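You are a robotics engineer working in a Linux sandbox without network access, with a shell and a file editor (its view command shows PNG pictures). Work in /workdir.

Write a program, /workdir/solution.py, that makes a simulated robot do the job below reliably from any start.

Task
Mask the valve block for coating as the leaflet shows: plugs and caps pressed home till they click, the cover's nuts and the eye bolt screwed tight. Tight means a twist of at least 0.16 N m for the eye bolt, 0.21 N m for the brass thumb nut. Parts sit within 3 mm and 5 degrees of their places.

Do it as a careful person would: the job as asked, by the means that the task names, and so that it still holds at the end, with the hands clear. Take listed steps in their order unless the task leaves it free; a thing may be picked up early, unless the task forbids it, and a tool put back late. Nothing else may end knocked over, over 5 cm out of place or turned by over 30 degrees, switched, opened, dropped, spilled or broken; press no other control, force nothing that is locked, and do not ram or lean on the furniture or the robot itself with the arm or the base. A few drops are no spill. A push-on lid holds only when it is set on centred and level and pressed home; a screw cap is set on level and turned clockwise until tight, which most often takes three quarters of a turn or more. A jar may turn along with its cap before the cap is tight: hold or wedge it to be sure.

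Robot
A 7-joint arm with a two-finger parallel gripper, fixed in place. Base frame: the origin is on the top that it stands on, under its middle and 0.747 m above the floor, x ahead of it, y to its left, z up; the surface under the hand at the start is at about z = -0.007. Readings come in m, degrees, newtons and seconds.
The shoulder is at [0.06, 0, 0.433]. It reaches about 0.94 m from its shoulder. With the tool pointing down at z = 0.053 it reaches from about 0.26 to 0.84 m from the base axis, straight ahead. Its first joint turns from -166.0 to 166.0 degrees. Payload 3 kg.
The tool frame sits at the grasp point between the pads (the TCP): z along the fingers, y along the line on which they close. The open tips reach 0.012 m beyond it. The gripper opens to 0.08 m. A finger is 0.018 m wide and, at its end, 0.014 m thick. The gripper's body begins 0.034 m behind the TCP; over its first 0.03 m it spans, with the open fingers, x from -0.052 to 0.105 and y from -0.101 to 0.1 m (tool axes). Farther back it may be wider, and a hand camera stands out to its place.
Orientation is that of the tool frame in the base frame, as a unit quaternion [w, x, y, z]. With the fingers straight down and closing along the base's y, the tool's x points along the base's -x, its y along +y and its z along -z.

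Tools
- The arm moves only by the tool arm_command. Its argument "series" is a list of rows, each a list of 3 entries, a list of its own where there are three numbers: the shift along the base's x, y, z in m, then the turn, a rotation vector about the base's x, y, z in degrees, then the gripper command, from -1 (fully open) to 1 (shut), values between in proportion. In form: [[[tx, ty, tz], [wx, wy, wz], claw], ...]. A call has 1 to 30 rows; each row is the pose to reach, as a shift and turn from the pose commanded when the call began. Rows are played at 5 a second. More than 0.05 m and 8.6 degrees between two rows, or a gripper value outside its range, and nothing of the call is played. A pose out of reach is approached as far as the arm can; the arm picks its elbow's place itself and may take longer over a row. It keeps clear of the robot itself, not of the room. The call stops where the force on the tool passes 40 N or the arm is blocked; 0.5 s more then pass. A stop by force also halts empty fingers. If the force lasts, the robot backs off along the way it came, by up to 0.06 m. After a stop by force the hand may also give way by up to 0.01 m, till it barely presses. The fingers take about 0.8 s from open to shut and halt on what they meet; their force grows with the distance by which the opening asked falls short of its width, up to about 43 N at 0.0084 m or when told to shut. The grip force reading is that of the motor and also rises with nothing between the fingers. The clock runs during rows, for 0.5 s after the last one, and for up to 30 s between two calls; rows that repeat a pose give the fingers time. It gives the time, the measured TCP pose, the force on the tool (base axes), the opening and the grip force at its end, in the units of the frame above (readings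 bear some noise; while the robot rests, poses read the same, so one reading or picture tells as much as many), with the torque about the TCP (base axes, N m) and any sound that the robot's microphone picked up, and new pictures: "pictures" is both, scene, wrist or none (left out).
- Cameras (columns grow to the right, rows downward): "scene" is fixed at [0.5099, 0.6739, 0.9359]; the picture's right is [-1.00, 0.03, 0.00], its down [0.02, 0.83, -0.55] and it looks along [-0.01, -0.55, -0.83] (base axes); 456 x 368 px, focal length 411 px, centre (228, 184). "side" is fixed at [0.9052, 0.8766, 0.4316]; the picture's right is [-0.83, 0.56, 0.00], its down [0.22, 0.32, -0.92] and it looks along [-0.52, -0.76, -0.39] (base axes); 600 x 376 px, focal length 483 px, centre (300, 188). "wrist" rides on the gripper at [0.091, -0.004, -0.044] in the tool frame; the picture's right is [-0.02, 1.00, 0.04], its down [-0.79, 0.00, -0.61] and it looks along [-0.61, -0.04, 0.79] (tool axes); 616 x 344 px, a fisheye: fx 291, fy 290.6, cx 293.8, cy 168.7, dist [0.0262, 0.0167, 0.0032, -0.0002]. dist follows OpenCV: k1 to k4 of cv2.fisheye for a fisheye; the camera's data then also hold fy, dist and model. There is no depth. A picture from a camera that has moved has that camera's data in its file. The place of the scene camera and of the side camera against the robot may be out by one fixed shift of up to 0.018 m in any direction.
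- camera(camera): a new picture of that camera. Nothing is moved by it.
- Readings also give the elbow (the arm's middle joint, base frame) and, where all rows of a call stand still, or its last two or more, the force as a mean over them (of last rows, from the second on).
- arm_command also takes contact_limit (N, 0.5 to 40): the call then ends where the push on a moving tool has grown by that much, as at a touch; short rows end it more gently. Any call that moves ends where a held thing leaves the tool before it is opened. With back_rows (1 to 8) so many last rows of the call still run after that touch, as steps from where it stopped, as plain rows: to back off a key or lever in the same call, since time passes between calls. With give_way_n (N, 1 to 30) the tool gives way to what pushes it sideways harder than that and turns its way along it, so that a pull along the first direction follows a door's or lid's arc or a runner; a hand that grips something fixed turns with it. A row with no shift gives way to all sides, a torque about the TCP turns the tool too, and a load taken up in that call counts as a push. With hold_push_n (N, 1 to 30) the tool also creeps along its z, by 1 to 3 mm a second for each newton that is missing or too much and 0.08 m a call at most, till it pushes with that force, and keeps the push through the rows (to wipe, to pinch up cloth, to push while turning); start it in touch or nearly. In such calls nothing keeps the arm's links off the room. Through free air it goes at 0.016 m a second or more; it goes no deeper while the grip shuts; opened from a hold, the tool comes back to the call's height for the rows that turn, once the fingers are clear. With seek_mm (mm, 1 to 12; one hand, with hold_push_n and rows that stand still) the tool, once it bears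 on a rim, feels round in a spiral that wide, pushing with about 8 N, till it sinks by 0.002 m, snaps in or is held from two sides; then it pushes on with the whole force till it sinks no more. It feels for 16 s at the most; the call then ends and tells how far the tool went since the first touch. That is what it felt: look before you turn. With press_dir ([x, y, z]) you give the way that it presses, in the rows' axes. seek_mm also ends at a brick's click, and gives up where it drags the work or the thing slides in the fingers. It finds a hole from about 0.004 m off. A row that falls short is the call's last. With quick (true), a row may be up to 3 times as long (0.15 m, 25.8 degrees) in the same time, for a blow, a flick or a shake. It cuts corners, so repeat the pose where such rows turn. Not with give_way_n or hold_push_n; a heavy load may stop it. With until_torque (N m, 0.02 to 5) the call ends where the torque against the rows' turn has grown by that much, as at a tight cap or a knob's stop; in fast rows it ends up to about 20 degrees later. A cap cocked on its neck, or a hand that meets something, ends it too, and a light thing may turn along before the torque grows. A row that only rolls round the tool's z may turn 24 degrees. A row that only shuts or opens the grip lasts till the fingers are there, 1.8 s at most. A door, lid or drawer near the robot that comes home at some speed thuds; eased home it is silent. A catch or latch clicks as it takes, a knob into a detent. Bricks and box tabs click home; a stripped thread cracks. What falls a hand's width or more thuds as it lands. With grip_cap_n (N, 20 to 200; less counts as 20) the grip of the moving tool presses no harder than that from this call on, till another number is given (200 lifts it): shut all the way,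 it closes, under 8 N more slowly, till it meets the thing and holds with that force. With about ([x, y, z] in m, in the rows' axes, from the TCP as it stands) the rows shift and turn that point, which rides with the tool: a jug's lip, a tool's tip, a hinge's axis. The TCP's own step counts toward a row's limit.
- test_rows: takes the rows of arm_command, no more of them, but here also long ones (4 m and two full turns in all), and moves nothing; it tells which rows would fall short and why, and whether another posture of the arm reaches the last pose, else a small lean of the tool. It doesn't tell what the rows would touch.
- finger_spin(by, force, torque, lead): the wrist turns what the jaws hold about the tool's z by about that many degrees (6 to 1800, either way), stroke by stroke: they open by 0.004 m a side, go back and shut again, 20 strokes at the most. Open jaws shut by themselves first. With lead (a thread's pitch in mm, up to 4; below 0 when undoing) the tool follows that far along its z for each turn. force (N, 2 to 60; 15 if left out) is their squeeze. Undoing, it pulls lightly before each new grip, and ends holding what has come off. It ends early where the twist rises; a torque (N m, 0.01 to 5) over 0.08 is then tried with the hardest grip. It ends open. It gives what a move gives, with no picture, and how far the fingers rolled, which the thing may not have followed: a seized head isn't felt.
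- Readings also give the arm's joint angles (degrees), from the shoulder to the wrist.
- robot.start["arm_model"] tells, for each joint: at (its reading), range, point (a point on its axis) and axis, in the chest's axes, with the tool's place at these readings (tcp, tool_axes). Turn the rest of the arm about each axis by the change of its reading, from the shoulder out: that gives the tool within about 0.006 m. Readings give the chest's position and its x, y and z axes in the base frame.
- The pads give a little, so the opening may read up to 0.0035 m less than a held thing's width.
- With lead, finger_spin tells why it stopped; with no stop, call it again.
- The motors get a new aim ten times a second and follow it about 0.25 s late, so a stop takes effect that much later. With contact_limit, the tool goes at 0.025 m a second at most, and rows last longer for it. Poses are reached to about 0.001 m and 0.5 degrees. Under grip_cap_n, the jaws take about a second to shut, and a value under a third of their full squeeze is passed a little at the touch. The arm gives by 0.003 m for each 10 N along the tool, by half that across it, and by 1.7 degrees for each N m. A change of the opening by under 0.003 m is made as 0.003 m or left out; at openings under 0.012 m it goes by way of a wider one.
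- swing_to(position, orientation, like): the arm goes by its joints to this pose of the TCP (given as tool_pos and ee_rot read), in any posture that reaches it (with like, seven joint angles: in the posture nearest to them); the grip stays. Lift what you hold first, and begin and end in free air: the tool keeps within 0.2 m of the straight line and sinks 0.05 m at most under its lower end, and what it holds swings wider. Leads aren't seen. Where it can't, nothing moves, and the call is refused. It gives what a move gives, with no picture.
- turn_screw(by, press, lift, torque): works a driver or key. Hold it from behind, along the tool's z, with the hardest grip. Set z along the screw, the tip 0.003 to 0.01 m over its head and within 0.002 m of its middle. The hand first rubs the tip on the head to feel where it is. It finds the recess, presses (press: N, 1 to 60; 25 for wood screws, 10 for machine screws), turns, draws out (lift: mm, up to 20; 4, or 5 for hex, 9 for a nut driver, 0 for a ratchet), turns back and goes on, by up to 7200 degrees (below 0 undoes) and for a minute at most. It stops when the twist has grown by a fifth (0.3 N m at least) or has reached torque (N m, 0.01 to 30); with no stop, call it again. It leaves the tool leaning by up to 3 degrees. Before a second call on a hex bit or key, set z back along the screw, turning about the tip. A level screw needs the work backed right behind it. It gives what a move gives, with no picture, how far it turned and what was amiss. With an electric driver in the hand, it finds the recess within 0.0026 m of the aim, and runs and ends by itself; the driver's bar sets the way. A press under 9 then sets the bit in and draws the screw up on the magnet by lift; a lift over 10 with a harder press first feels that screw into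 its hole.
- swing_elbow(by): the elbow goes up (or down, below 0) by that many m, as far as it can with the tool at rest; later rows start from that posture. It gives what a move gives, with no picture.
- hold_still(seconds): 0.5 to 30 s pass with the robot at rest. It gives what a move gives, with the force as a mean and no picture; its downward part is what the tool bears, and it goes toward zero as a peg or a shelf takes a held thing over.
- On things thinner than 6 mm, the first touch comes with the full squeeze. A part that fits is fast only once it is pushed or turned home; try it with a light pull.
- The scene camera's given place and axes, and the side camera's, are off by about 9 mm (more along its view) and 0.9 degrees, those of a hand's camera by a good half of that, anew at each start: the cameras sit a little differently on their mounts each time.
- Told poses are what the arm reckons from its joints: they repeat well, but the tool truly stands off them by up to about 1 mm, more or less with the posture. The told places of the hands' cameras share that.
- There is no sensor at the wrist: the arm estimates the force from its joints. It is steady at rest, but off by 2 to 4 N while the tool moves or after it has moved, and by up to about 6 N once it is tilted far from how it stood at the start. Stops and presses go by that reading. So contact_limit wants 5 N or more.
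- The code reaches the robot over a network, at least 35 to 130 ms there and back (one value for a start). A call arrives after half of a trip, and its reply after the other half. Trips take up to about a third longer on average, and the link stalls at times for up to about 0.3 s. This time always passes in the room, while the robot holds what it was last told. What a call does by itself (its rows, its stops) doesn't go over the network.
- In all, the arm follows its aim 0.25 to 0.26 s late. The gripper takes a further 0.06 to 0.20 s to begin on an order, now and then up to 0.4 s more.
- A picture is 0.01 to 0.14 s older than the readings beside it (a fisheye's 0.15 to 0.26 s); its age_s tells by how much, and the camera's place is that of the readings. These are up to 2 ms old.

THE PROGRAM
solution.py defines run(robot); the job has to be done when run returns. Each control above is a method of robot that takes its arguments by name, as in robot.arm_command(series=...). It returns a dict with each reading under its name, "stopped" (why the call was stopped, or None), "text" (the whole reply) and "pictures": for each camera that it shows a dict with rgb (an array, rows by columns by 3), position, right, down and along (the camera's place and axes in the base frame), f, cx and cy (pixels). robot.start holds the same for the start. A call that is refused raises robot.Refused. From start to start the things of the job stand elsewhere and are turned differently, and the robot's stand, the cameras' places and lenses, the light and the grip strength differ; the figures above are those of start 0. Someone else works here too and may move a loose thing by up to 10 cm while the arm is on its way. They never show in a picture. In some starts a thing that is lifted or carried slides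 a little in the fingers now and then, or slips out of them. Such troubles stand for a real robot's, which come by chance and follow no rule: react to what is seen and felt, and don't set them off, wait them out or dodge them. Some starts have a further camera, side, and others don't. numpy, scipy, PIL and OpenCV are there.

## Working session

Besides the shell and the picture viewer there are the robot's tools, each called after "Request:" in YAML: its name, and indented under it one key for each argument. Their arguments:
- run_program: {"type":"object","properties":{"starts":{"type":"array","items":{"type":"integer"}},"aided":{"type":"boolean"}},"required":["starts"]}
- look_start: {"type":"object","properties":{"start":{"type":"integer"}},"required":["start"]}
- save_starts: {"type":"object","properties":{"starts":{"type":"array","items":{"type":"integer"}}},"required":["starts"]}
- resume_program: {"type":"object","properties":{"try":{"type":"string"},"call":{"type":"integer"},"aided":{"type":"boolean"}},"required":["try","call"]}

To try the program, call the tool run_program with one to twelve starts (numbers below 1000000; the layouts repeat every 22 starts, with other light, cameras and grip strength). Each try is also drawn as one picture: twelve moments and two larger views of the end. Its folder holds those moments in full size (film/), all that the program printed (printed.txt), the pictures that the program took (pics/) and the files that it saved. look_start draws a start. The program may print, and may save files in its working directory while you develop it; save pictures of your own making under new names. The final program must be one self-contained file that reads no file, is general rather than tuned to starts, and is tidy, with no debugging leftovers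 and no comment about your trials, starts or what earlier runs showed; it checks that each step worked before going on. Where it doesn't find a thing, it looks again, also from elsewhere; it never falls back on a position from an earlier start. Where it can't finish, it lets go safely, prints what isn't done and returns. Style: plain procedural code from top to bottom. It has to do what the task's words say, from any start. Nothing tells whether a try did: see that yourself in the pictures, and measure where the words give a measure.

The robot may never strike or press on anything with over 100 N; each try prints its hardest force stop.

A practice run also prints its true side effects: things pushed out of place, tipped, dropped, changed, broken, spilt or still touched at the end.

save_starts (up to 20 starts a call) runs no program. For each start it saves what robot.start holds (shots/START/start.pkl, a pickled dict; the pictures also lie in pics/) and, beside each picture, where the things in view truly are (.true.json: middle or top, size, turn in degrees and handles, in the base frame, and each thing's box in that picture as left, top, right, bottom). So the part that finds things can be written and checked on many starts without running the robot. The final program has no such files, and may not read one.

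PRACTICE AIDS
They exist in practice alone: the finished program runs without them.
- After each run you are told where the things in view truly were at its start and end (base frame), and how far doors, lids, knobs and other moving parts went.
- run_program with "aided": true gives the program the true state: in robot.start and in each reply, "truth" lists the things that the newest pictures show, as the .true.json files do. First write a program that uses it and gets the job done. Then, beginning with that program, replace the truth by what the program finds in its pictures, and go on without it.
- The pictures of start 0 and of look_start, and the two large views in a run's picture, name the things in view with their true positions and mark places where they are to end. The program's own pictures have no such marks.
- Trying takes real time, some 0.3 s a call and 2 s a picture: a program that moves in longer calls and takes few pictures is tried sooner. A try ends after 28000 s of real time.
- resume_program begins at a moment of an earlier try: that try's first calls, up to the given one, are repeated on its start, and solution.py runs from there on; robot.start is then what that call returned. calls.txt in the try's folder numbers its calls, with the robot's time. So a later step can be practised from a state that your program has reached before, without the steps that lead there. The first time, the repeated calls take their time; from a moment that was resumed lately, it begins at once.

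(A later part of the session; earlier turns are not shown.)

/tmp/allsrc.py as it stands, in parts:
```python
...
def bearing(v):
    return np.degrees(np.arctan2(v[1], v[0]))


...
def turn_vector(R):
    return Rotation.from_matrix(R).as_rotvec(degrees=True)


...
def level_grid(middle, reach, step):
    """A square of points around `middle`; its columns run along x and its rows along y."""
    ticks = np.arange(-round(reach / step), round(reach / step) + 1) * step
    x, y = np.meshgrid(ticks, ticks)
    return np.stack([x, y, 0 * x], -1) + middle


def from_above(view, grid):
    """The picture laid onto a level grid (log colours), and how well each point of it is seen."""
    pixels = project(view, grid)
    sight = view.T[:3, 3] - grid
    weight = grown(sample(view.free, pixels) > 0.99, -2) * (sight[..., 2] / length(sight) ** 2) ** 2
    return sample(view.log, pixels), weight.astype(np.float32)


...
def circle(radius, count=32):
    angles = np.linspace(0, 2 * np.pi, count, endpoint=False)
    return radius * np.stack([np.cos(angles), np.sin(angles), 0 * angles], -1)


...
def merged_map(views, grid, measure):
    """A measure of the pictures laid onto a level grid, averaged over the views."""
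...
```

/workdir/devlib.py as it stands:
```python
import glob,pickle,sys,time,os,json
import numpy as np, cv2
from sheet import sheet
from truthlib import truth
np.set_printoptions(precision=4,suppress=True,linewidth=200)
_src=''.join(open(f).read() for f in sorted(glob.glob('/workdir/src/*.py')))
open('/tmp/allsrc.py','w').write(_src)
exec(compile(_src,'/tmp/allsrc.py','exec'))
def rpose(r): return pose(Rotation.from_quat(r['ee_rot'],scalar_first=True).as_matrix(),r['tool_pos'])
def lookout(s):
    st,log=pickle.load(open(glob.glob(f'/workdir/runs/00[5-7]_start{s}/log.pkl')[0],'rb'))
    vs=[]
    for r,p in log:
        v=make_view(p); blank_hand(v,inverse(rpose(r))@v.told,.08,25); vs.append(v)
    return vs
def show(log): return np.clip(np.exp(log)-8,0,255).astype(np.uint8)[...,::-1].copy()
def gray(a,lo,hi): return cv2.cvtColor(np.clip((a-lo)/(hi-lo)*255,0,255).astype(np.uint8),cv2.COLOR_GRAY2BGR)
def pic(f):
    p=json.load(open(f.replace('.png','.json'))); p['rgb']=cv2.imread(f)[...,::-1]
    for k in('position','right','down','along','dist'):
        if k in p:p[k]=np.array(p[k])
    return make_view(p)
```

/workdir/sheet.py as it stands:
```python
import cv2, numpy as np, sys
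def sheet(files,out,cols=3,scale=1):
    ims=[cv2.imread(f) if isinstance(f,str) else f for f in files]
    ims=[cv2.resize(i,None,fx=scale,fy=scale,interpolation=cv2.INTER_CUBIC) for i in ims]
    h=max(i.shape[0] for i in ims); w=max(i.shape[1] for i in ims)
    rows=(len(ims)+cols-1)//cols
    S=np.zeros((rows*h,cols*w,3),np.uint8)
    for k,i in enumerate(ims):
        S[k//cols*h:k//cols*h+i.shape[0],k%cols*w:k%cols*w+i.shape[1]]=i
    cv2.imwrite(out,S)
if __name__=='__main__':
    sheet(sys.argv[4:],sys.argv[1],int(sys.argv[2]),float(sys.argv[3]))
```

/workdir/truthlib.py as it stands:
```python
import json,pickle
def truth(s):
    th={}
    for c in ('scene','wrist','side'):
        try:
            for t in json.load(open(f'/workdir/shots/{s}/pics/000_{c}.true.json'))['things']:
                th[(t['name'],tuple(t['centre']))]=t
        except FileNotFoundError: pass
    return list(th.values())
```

View /workdir/v/a.png

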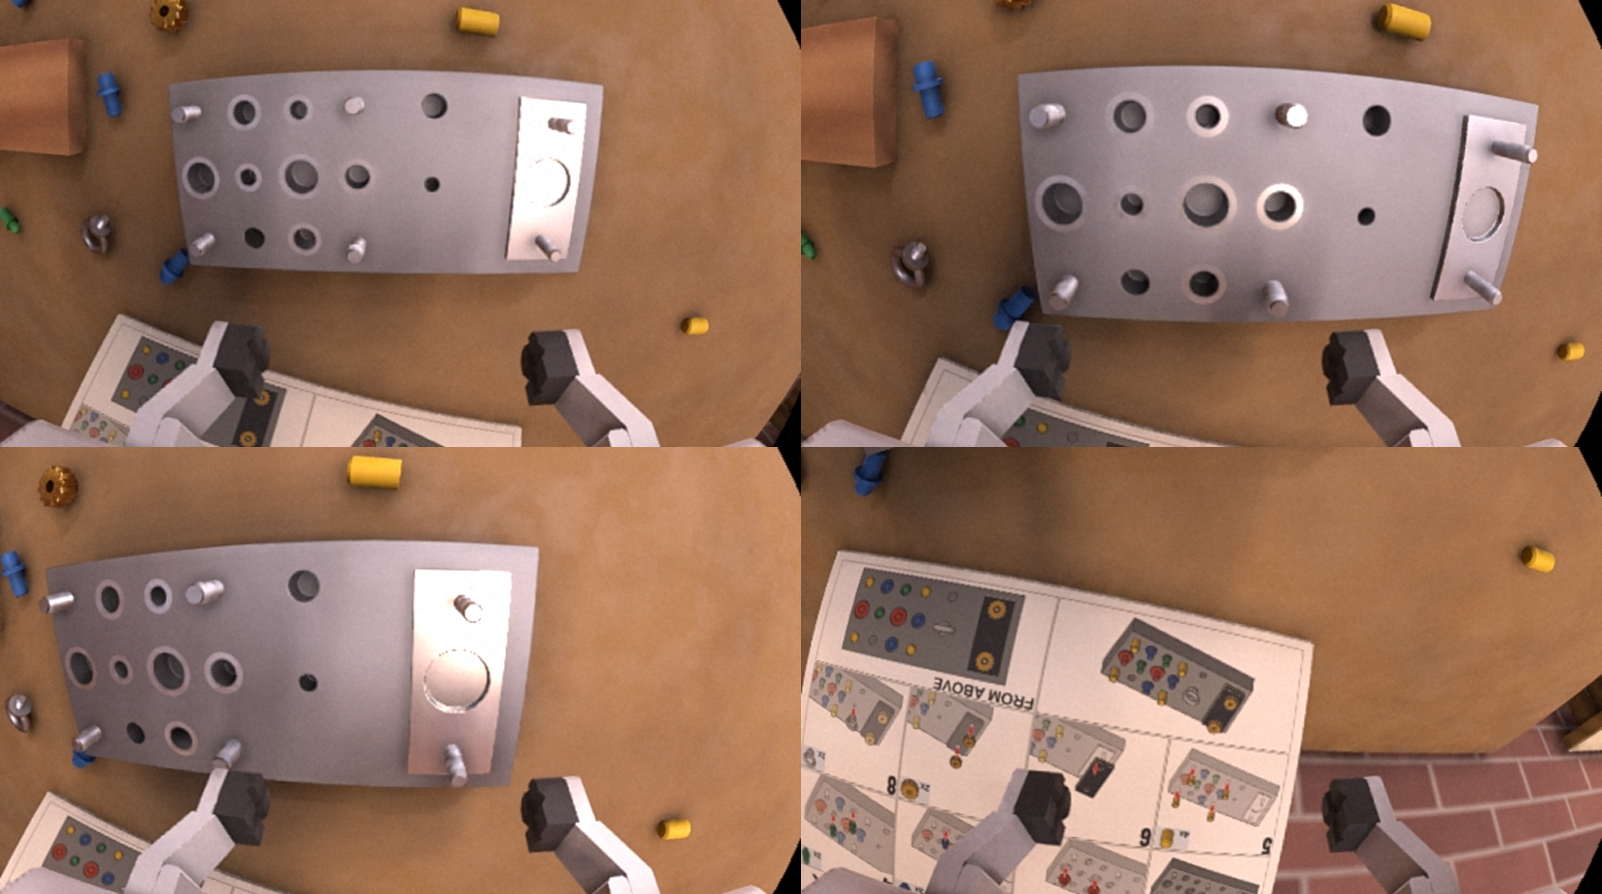

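View /workdir/v/b.png

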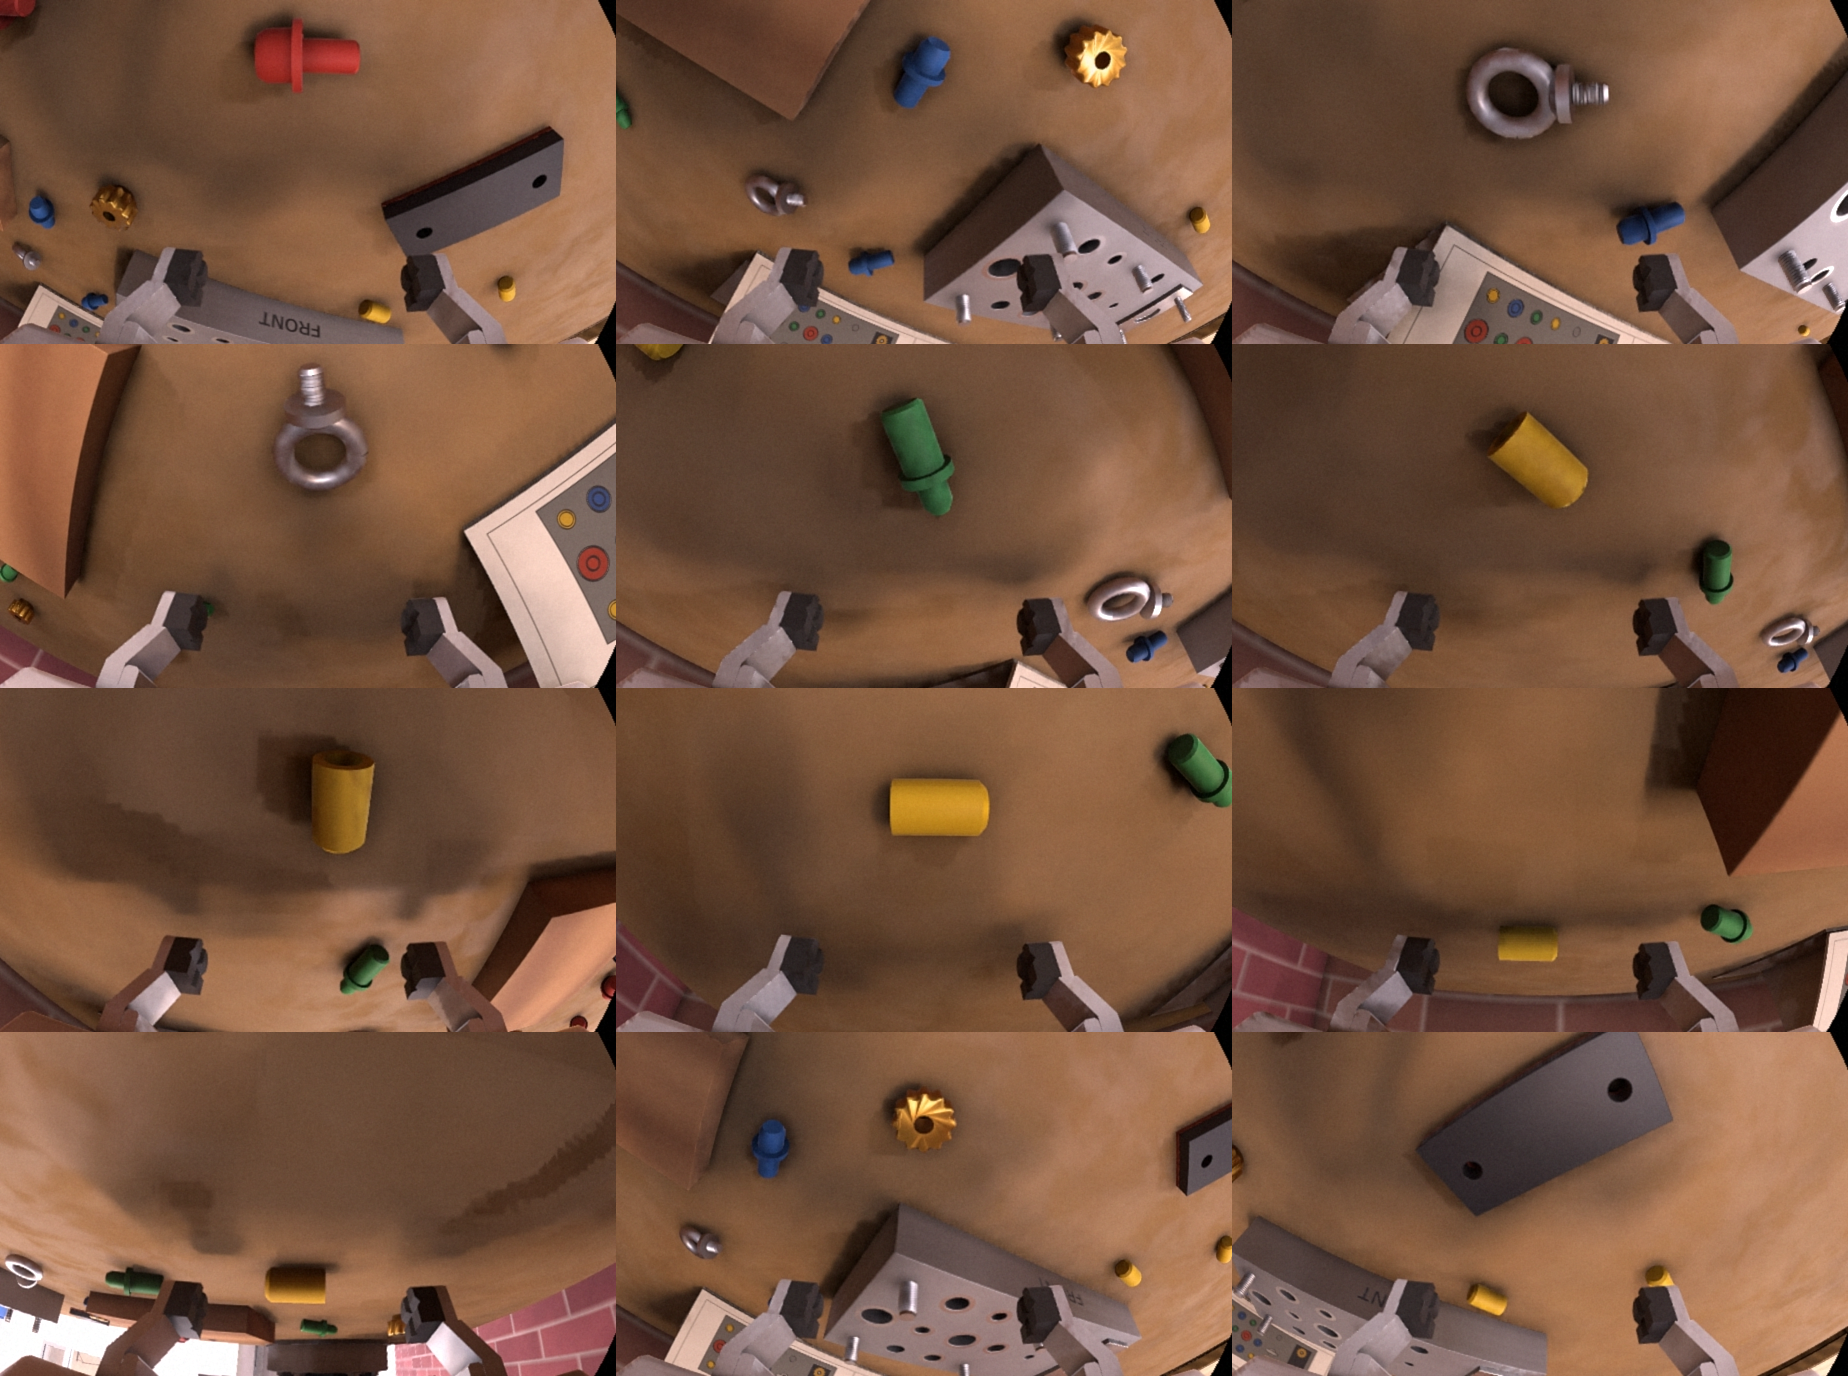

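```bash
cd /workdir && python -c "
from devlib import *
st,log=pickle.load(open('runs/006_start0/log.pkl','rb'))
print(st.keys()); r=log[0][0]; print({k:v for k,v in r.items() if k!='pictures'})
print(st['arm_model']['range'])
L=pickle.load(open('runs/004_start0/log.pkl','rb')); print(type(L),len(L),type(L[0]),[type(x) for x in L[0]])
J=pickle.load(open('blocks.pkl','rb'))
for s,j in J.items(): print(s,j.block[:3,3],round(bearing(j.block[:,0])),round(j.size,3),turn_vector(j.camera_fix[:3,:3]).round(2),j.camera_fix[:3,3])
"; cat runs/004_start0/calls.txt | head -20
```

```text
dict_keys(['stopped', 'text', 'time_s', 'tool_pos', 'ee_rot', 'wrist_force', 'wrist_torque', 'opening', 'gripper_force', 'joint angles', 'elbow', 'chest position', 'chest axes', 'pictures', 'arm_model'])
{'stopped': None, 'text': 'time_s: 2.9\ntool_pos: [0.3381, 0.2965, 0.3797]\nee_rot: [-0.28, -0.334, 0.894, -0.105]\nwrist_force: [-0.7, 1.6, -1.7]\nmean force: [-0.69, 1.59, -1.67]\nwrist_torque: [-0.07, 0.23, 0.2]\nopening: 0.08\ngripper_force: 0.1\njoint angles: [64.4, 1.1, -19.0, 123.2, 2.8, 90.5, 3.5]\nelbow: [0.1202, 0.064, 0.7471]\nchest position: [0.0001, -0.0001, 0.4328]\nchest axes: [[1.0, 0.0, 0.0], [0.0, 1.0, 0.0], [0.0, 0.0, 1.0]]', 'time_s': 2.9, 'tool_pos': [0.3381, 0.2965, 0.3797], 'ee_rot': [-0.28, -0.334, 0.894, -0.105], 'wrist_force': [-0.7, 1.6, -1.7], 'mean force': [-0.69, 1.59, -1.67], 'wrist_torque': [-0.07, 0.23, 0.2], 'opening': 0.08, 'gripper_force': 0.1, 'joint angles': [64.4, 1.1, -19.0, 123.2, 2.8, 90.5, 3.5], 'elbow': [0.1202, 0.064, 0.7471], 'chest position': [0.0001, -0.0001, 0.4328], 'chest axes': [[1.0, 0.0, 0.0], [0.0, 1.0, 0.0], [0.0, 0.0, 1.0]]}
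[[-164.0, 164.0], [-99.0, 99.0], [-164.0, 164.0], [6.0, 174.0], [-164.0, 164.0], [-33.0, 179.0], [-209.0, 119.0]]
<class 'list'> 16 <class 'tuple'> [<class 'dict'>, <class 'dict'>]
0 [0.5535 0.1474 0.0284] -120 0.997 [-0.59  0.14 -0.88] [ 0.0037  0.0002 -0.0086]
1 [0.3297 0.3114 0.0381] 5 1.057 [-0.21 -0.3   0.05] [0.0024 0.0064 0.0042]
2 [ 0.4472 -0.1961  0.0323] -37 1.0 [ 0.34  0.18 -0.06] [-0.0008 -0.0026 -0.004 ]
3 [ 0.3599 -0.0907  0.0292] -86 1.069 [-0.36 -0.45  0.09] [ 0.0013 -0.0007 -0.0003]
4 [0.3149 0.2212 0.0347] -44 0.974 [ 0.2  -0.15  0.17] [ 0.0018 -0.0024 -0.005 ]
5 [0.4206 0.0391 0.0304] -41 0.973 [-0.66 -0.18 -0.24] [ 0.002  -0.0029 -0.0055]
6 [0.4987 0.0046 0.0363] -41 0.964 [0.22 0.14 0.06] [0.0056 0.0018 0.005 ]
7 [0.3778 0.3816 0.0347] -14 0.964 [ 0.33 -0.23  0.21] [-0.0024  0.0022  0.0061]
8 [0.3889 0.2645 0.027 ] -15 0.957 [ 0.11 -0.05  0.13] [ 0.0008  0.0072 -0.001 ]
9 [0.3693 0.245  0.0333] -3 0.97 [ 0.56 -0.27  0.08] [-0.0013 -0.0002  0.0091]
10 [0.4135 0.3506 0.0274] -103 0.97 [-0.16  0.01 -0.13] [ 0.0006 -0.004  -0.0032]
11 [0.4326 0.2316 0.0329] -12 0.954 [0.12 0.27 0.12] [ 0.003   0.0019 -0.0048]
12 [0.5462 0.1291 0.036 ] 154 0.971 [ 0.17 -0.52  0.27] [ 0.0024 -0.0002 -0.0048]
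13 [0.4183 0.2589 0.0325] -180 0.977 [ 0.06 -0.35 -0.87] [0.0053 0.0048 0.0049]
14 [0.4947 0.2233 0.0391] -12 1.073 [-0.13  0.17 -0.02] [ 0.0048  0.0005 -0.0075]
15 [ 0.4625 -0.0811  0.0309] -14 1.017 [-0.25  0.1  -0.13] [-0.0044 -0.0022 -0.0047]
16 [0.2252 0.2836 0.0378] 43 1.019 [-0.05 -0.2   0.35] [ 0.0008  0.0026 -0.0058]
17 [0.4456 0.2336 0.0384] 6 1.051 [ 0.32 -0.55 -0.19] [ 0.0008 -0.0017  0.0023]
18 [0.3815 0.2824 0.0316] 33 0.967 [ 0.1  -0.74 -0.03] [ 0.0001 -0.0035  0.0015]
19 [0.4173 0.0852 0.0409] -32 1.072 [-0.1   0.28  0.27] [-0.0047  0.0043  0.0093]
20 [0.465  0.3089 0.0318] 163 0.957 [-0.51  0.45  0.09] [0.0032 0.0034 0.0029]
21 [0.4543 0.2016 0.0295] 6 0.97 [-0.7  -0.26 -0.39] [0.0019 0.0015 0.0128]
1 1.9 s swing_to
2 3.0 s hold_still
3 3.0 s camera
4 5.3 s swing_to
5 6.3 s hold_still
6 6.4 s camera
7 7.6 s swing_to
8 8.7 s hold_still
9 8.7 s camera
10 10.5 s swing_to
11 11.6 s hold_still
12 11.6 s camera
13 13.7 s swing_to
14 14.7 s hold_still
15 14.8 s camera
16 16.6 s swing_to
17 17.6 s hold_still
18 17.6 s camera
19 18.9 s swing_to
20 20.0 s hold_still
```

```bash
cd /workdir && cat > t3.py <<'E'
from devlib import *
J=pickle.load(open('blocks.pkl','rb'))
ims=[]
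for s in range(22):
    vs=lookout(s); j=J[s]
    for v in vs: v.T=v.told@j.camera_fix
    g=level_grid(np.array([.45,.1,j.bench-.004]),.75,.003)
    m=merged_map(vs,g,lambda l:l)
    im=show(m)[::-1].copy(); cv2.putText(im,str(s),(5,25),0,.8,(255,255,255),2)
    for t in truth(s):
        c=t['centre']; cv2.circle(im,(int((c[0]+.3)/.003),int((.85-c[1])/.003)),9,(255,255,255),1)
    cv2.circle(im,(100,283),4,(0,0,255),-1)
    ims.append(im[:,60:])
sheet(ims[:12],'v/a.png',4); sheet(ims[12:],'v/b.png',4)
E
python t3.py
```

```text
(no output)
```

View /workdir/v/a.png

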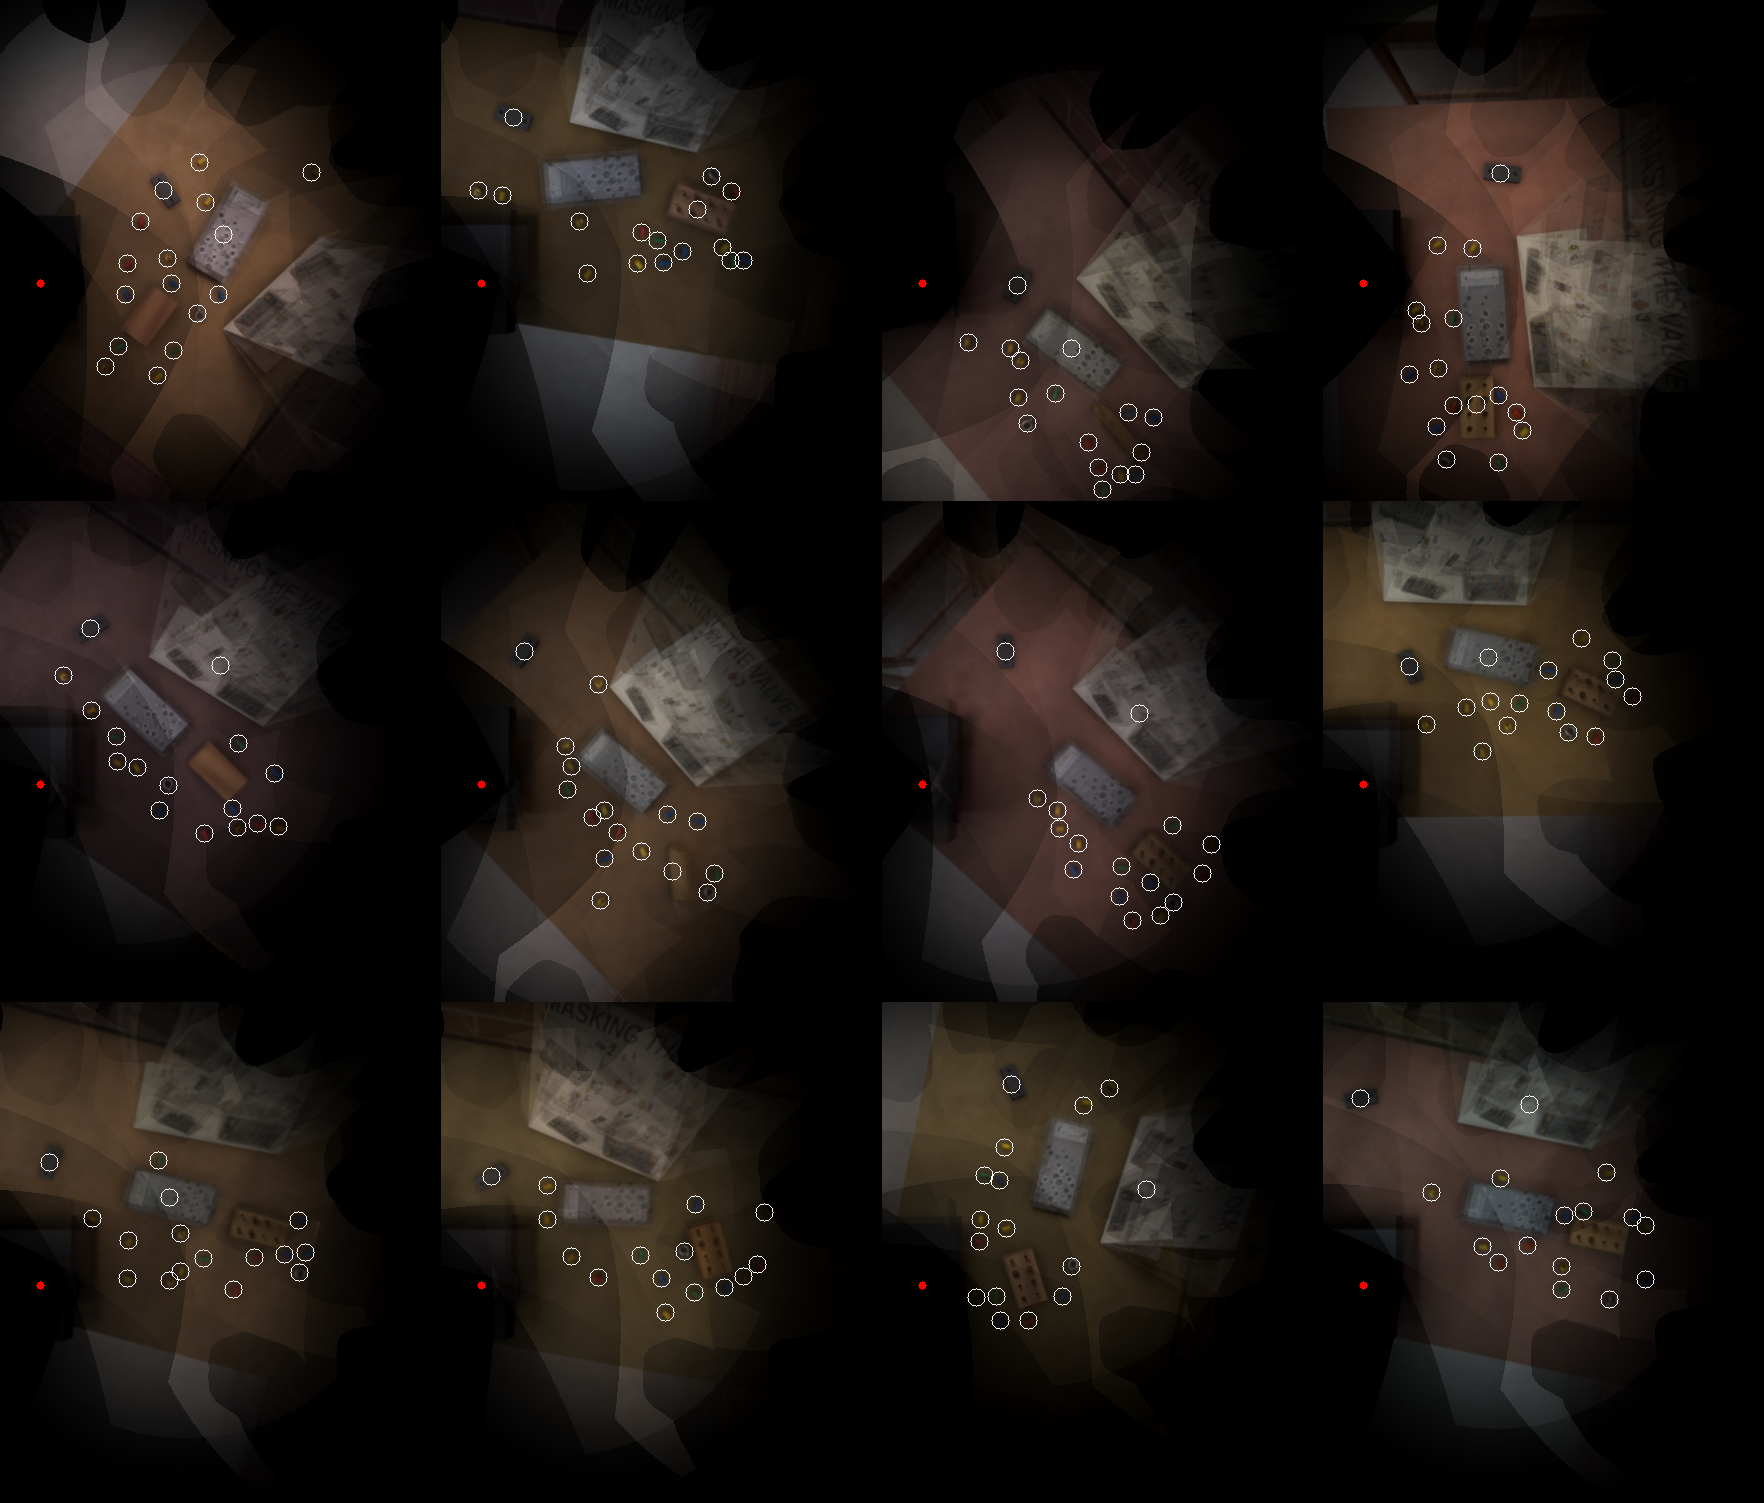

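View /workdir/v/b.png

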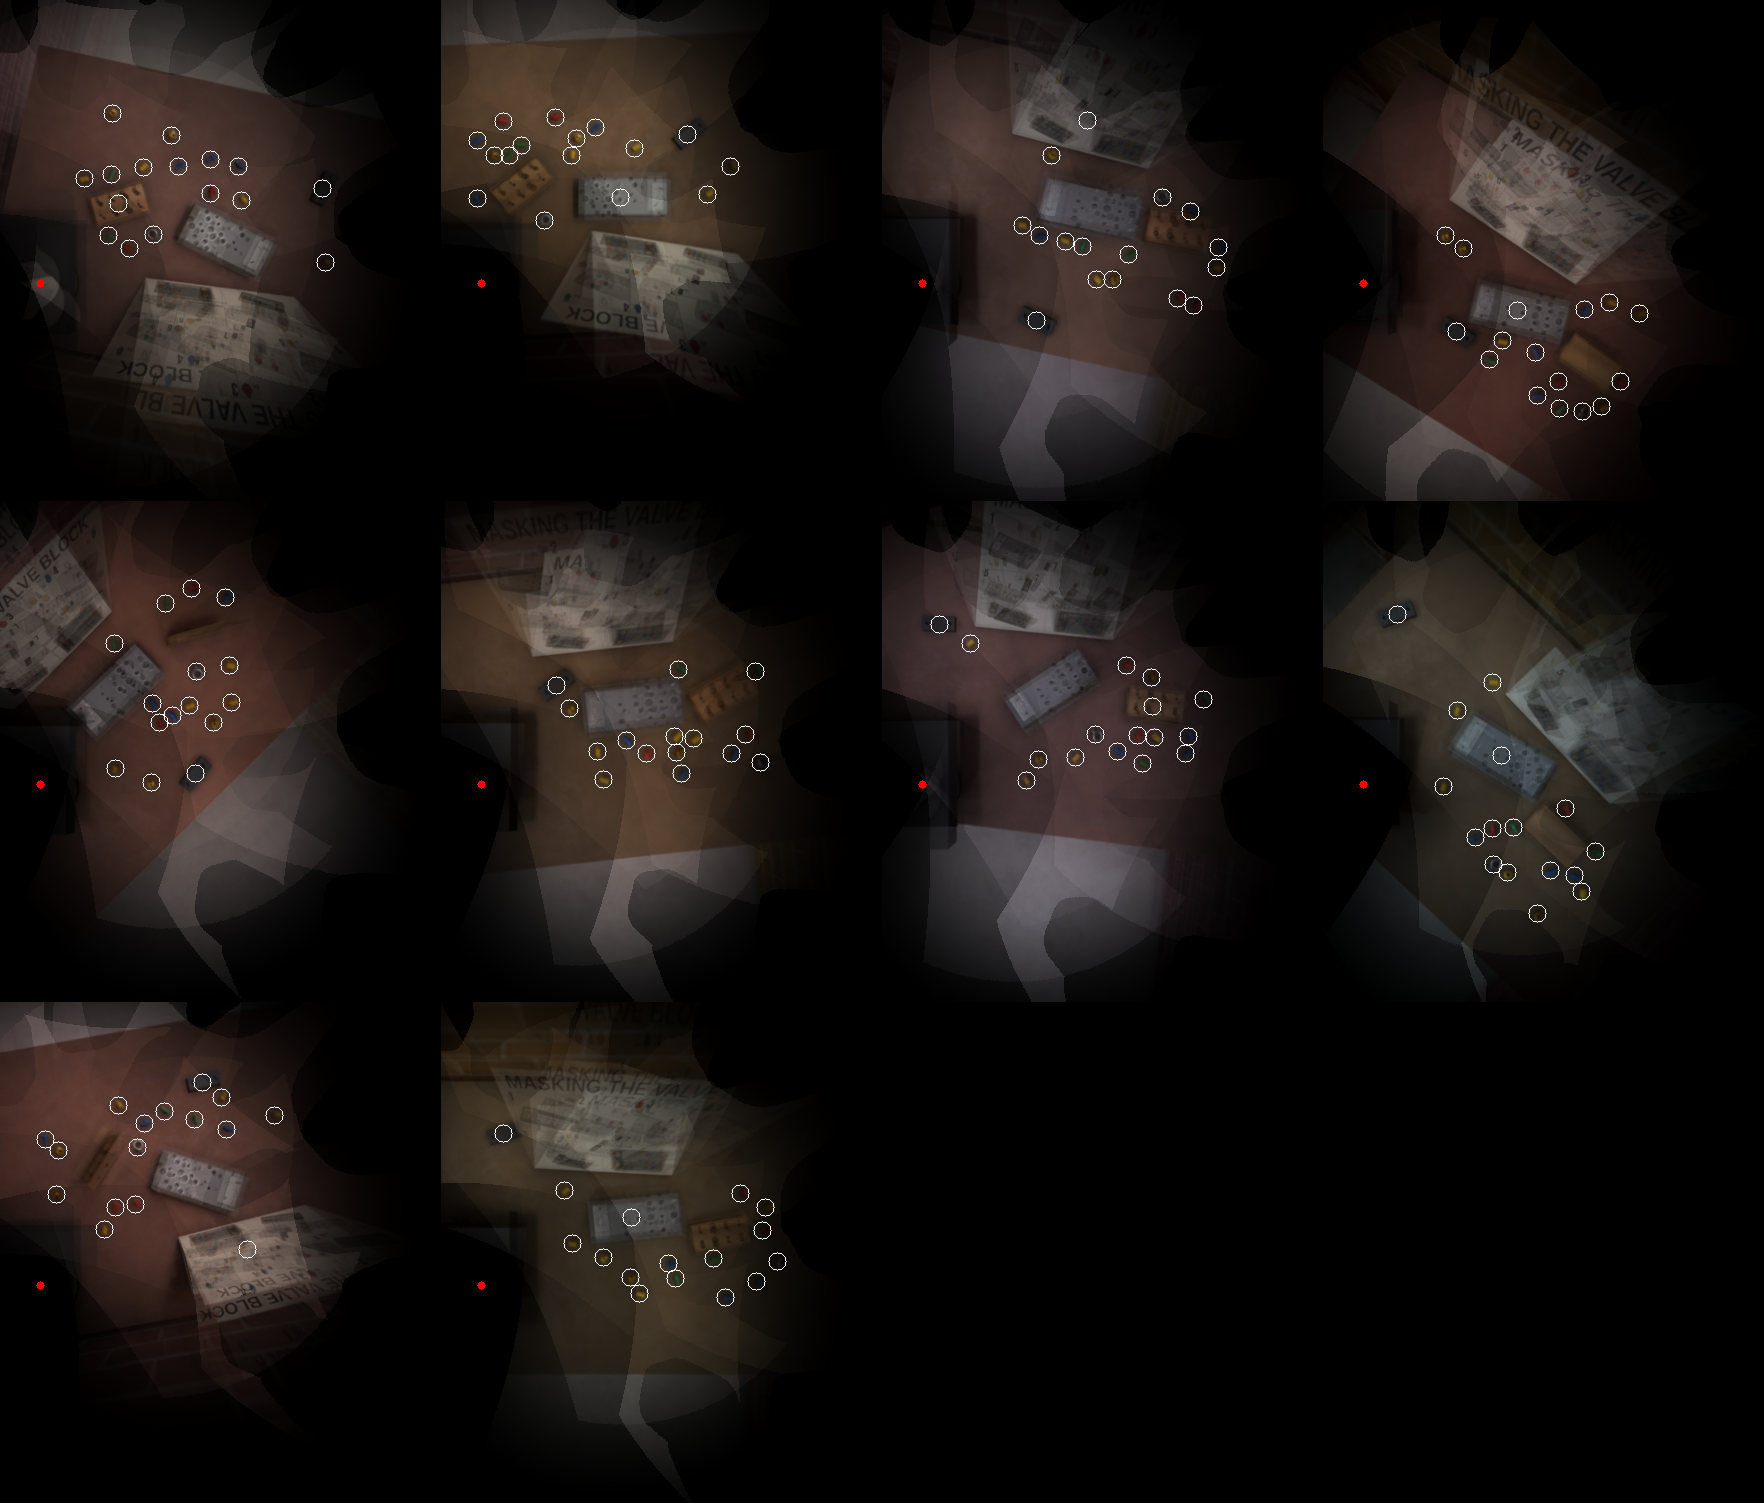

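```bash
cd /workdir && cat > t3.py <<'E'
from devlib import *
J=pickle.load(open('blocks.pkl','rb'))
for a,b in((0,22),(1,23)):
    print([(t['name'][:3],t['centre'][:2]) for t in truth(a)][:7]);print([(t['name'][:3],t['centre'][:2]) for t in truth(b)][:7])
rows=[]
for s in range(22):
    vs=lookout(s); j=J[s]
    for v in vs: v.T=v.told@j.camera_fix
    T=[t for t in truth(s) if t['size'][0]<.06]; T.sort(key=lambda t:t['name'])
    for t in T[:15]:
        g=level_grid(np.array(t['centre']),.031,.0008)
        l,w=max((from_above(v,g) for v in vs),key=lambda a:a[1].min())
        rows.append(show(l))
    rows+= [rows[-1]*0]*(15-len(T))
sheet(rows,'v/a.png',15)
E
python t3.py
```

```text
[('fla', [0.372, 0.278]), ('red', [0.263, 0.058]), ('red', [0.301, 0.184]), ('blu', [0.396, -0.001]), ('blu', [0.535, -0.034]), ('blu', [0.257, -0.032]), ('gre', [0.401, -0.2])]
[('fla', [0.372, 0.278]), ('red', [0.263, 0.058]), ('red', [0.301, 0.184]), ('blu', [0.396, -0.001]), ('blu', [0.535, -0.034]), ('blu', [0.257, -0.032]), ('gre', [0.401, -0.2])]
[('fla', [0.098, 0.496]), ('red', [0.751, 0.274]), ('red', [0.482, 0.153]), ('blu', [0.787, 0.069]), ('blu', [0.604, 0.096]), ('blu', [0.547, 0.061]), ('gre', [0.749, 0.067])]
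[('fla', [0.098, 0.496]), ('red', [0.751, 0.274]), ('red', [0.482, 0.154]), ('blu', [0.787, 0.069]), ('blu', [0.604, 0.096]), ('blu', [0.547, 0.062]), ('gre', [0.749, 0.067])]
```

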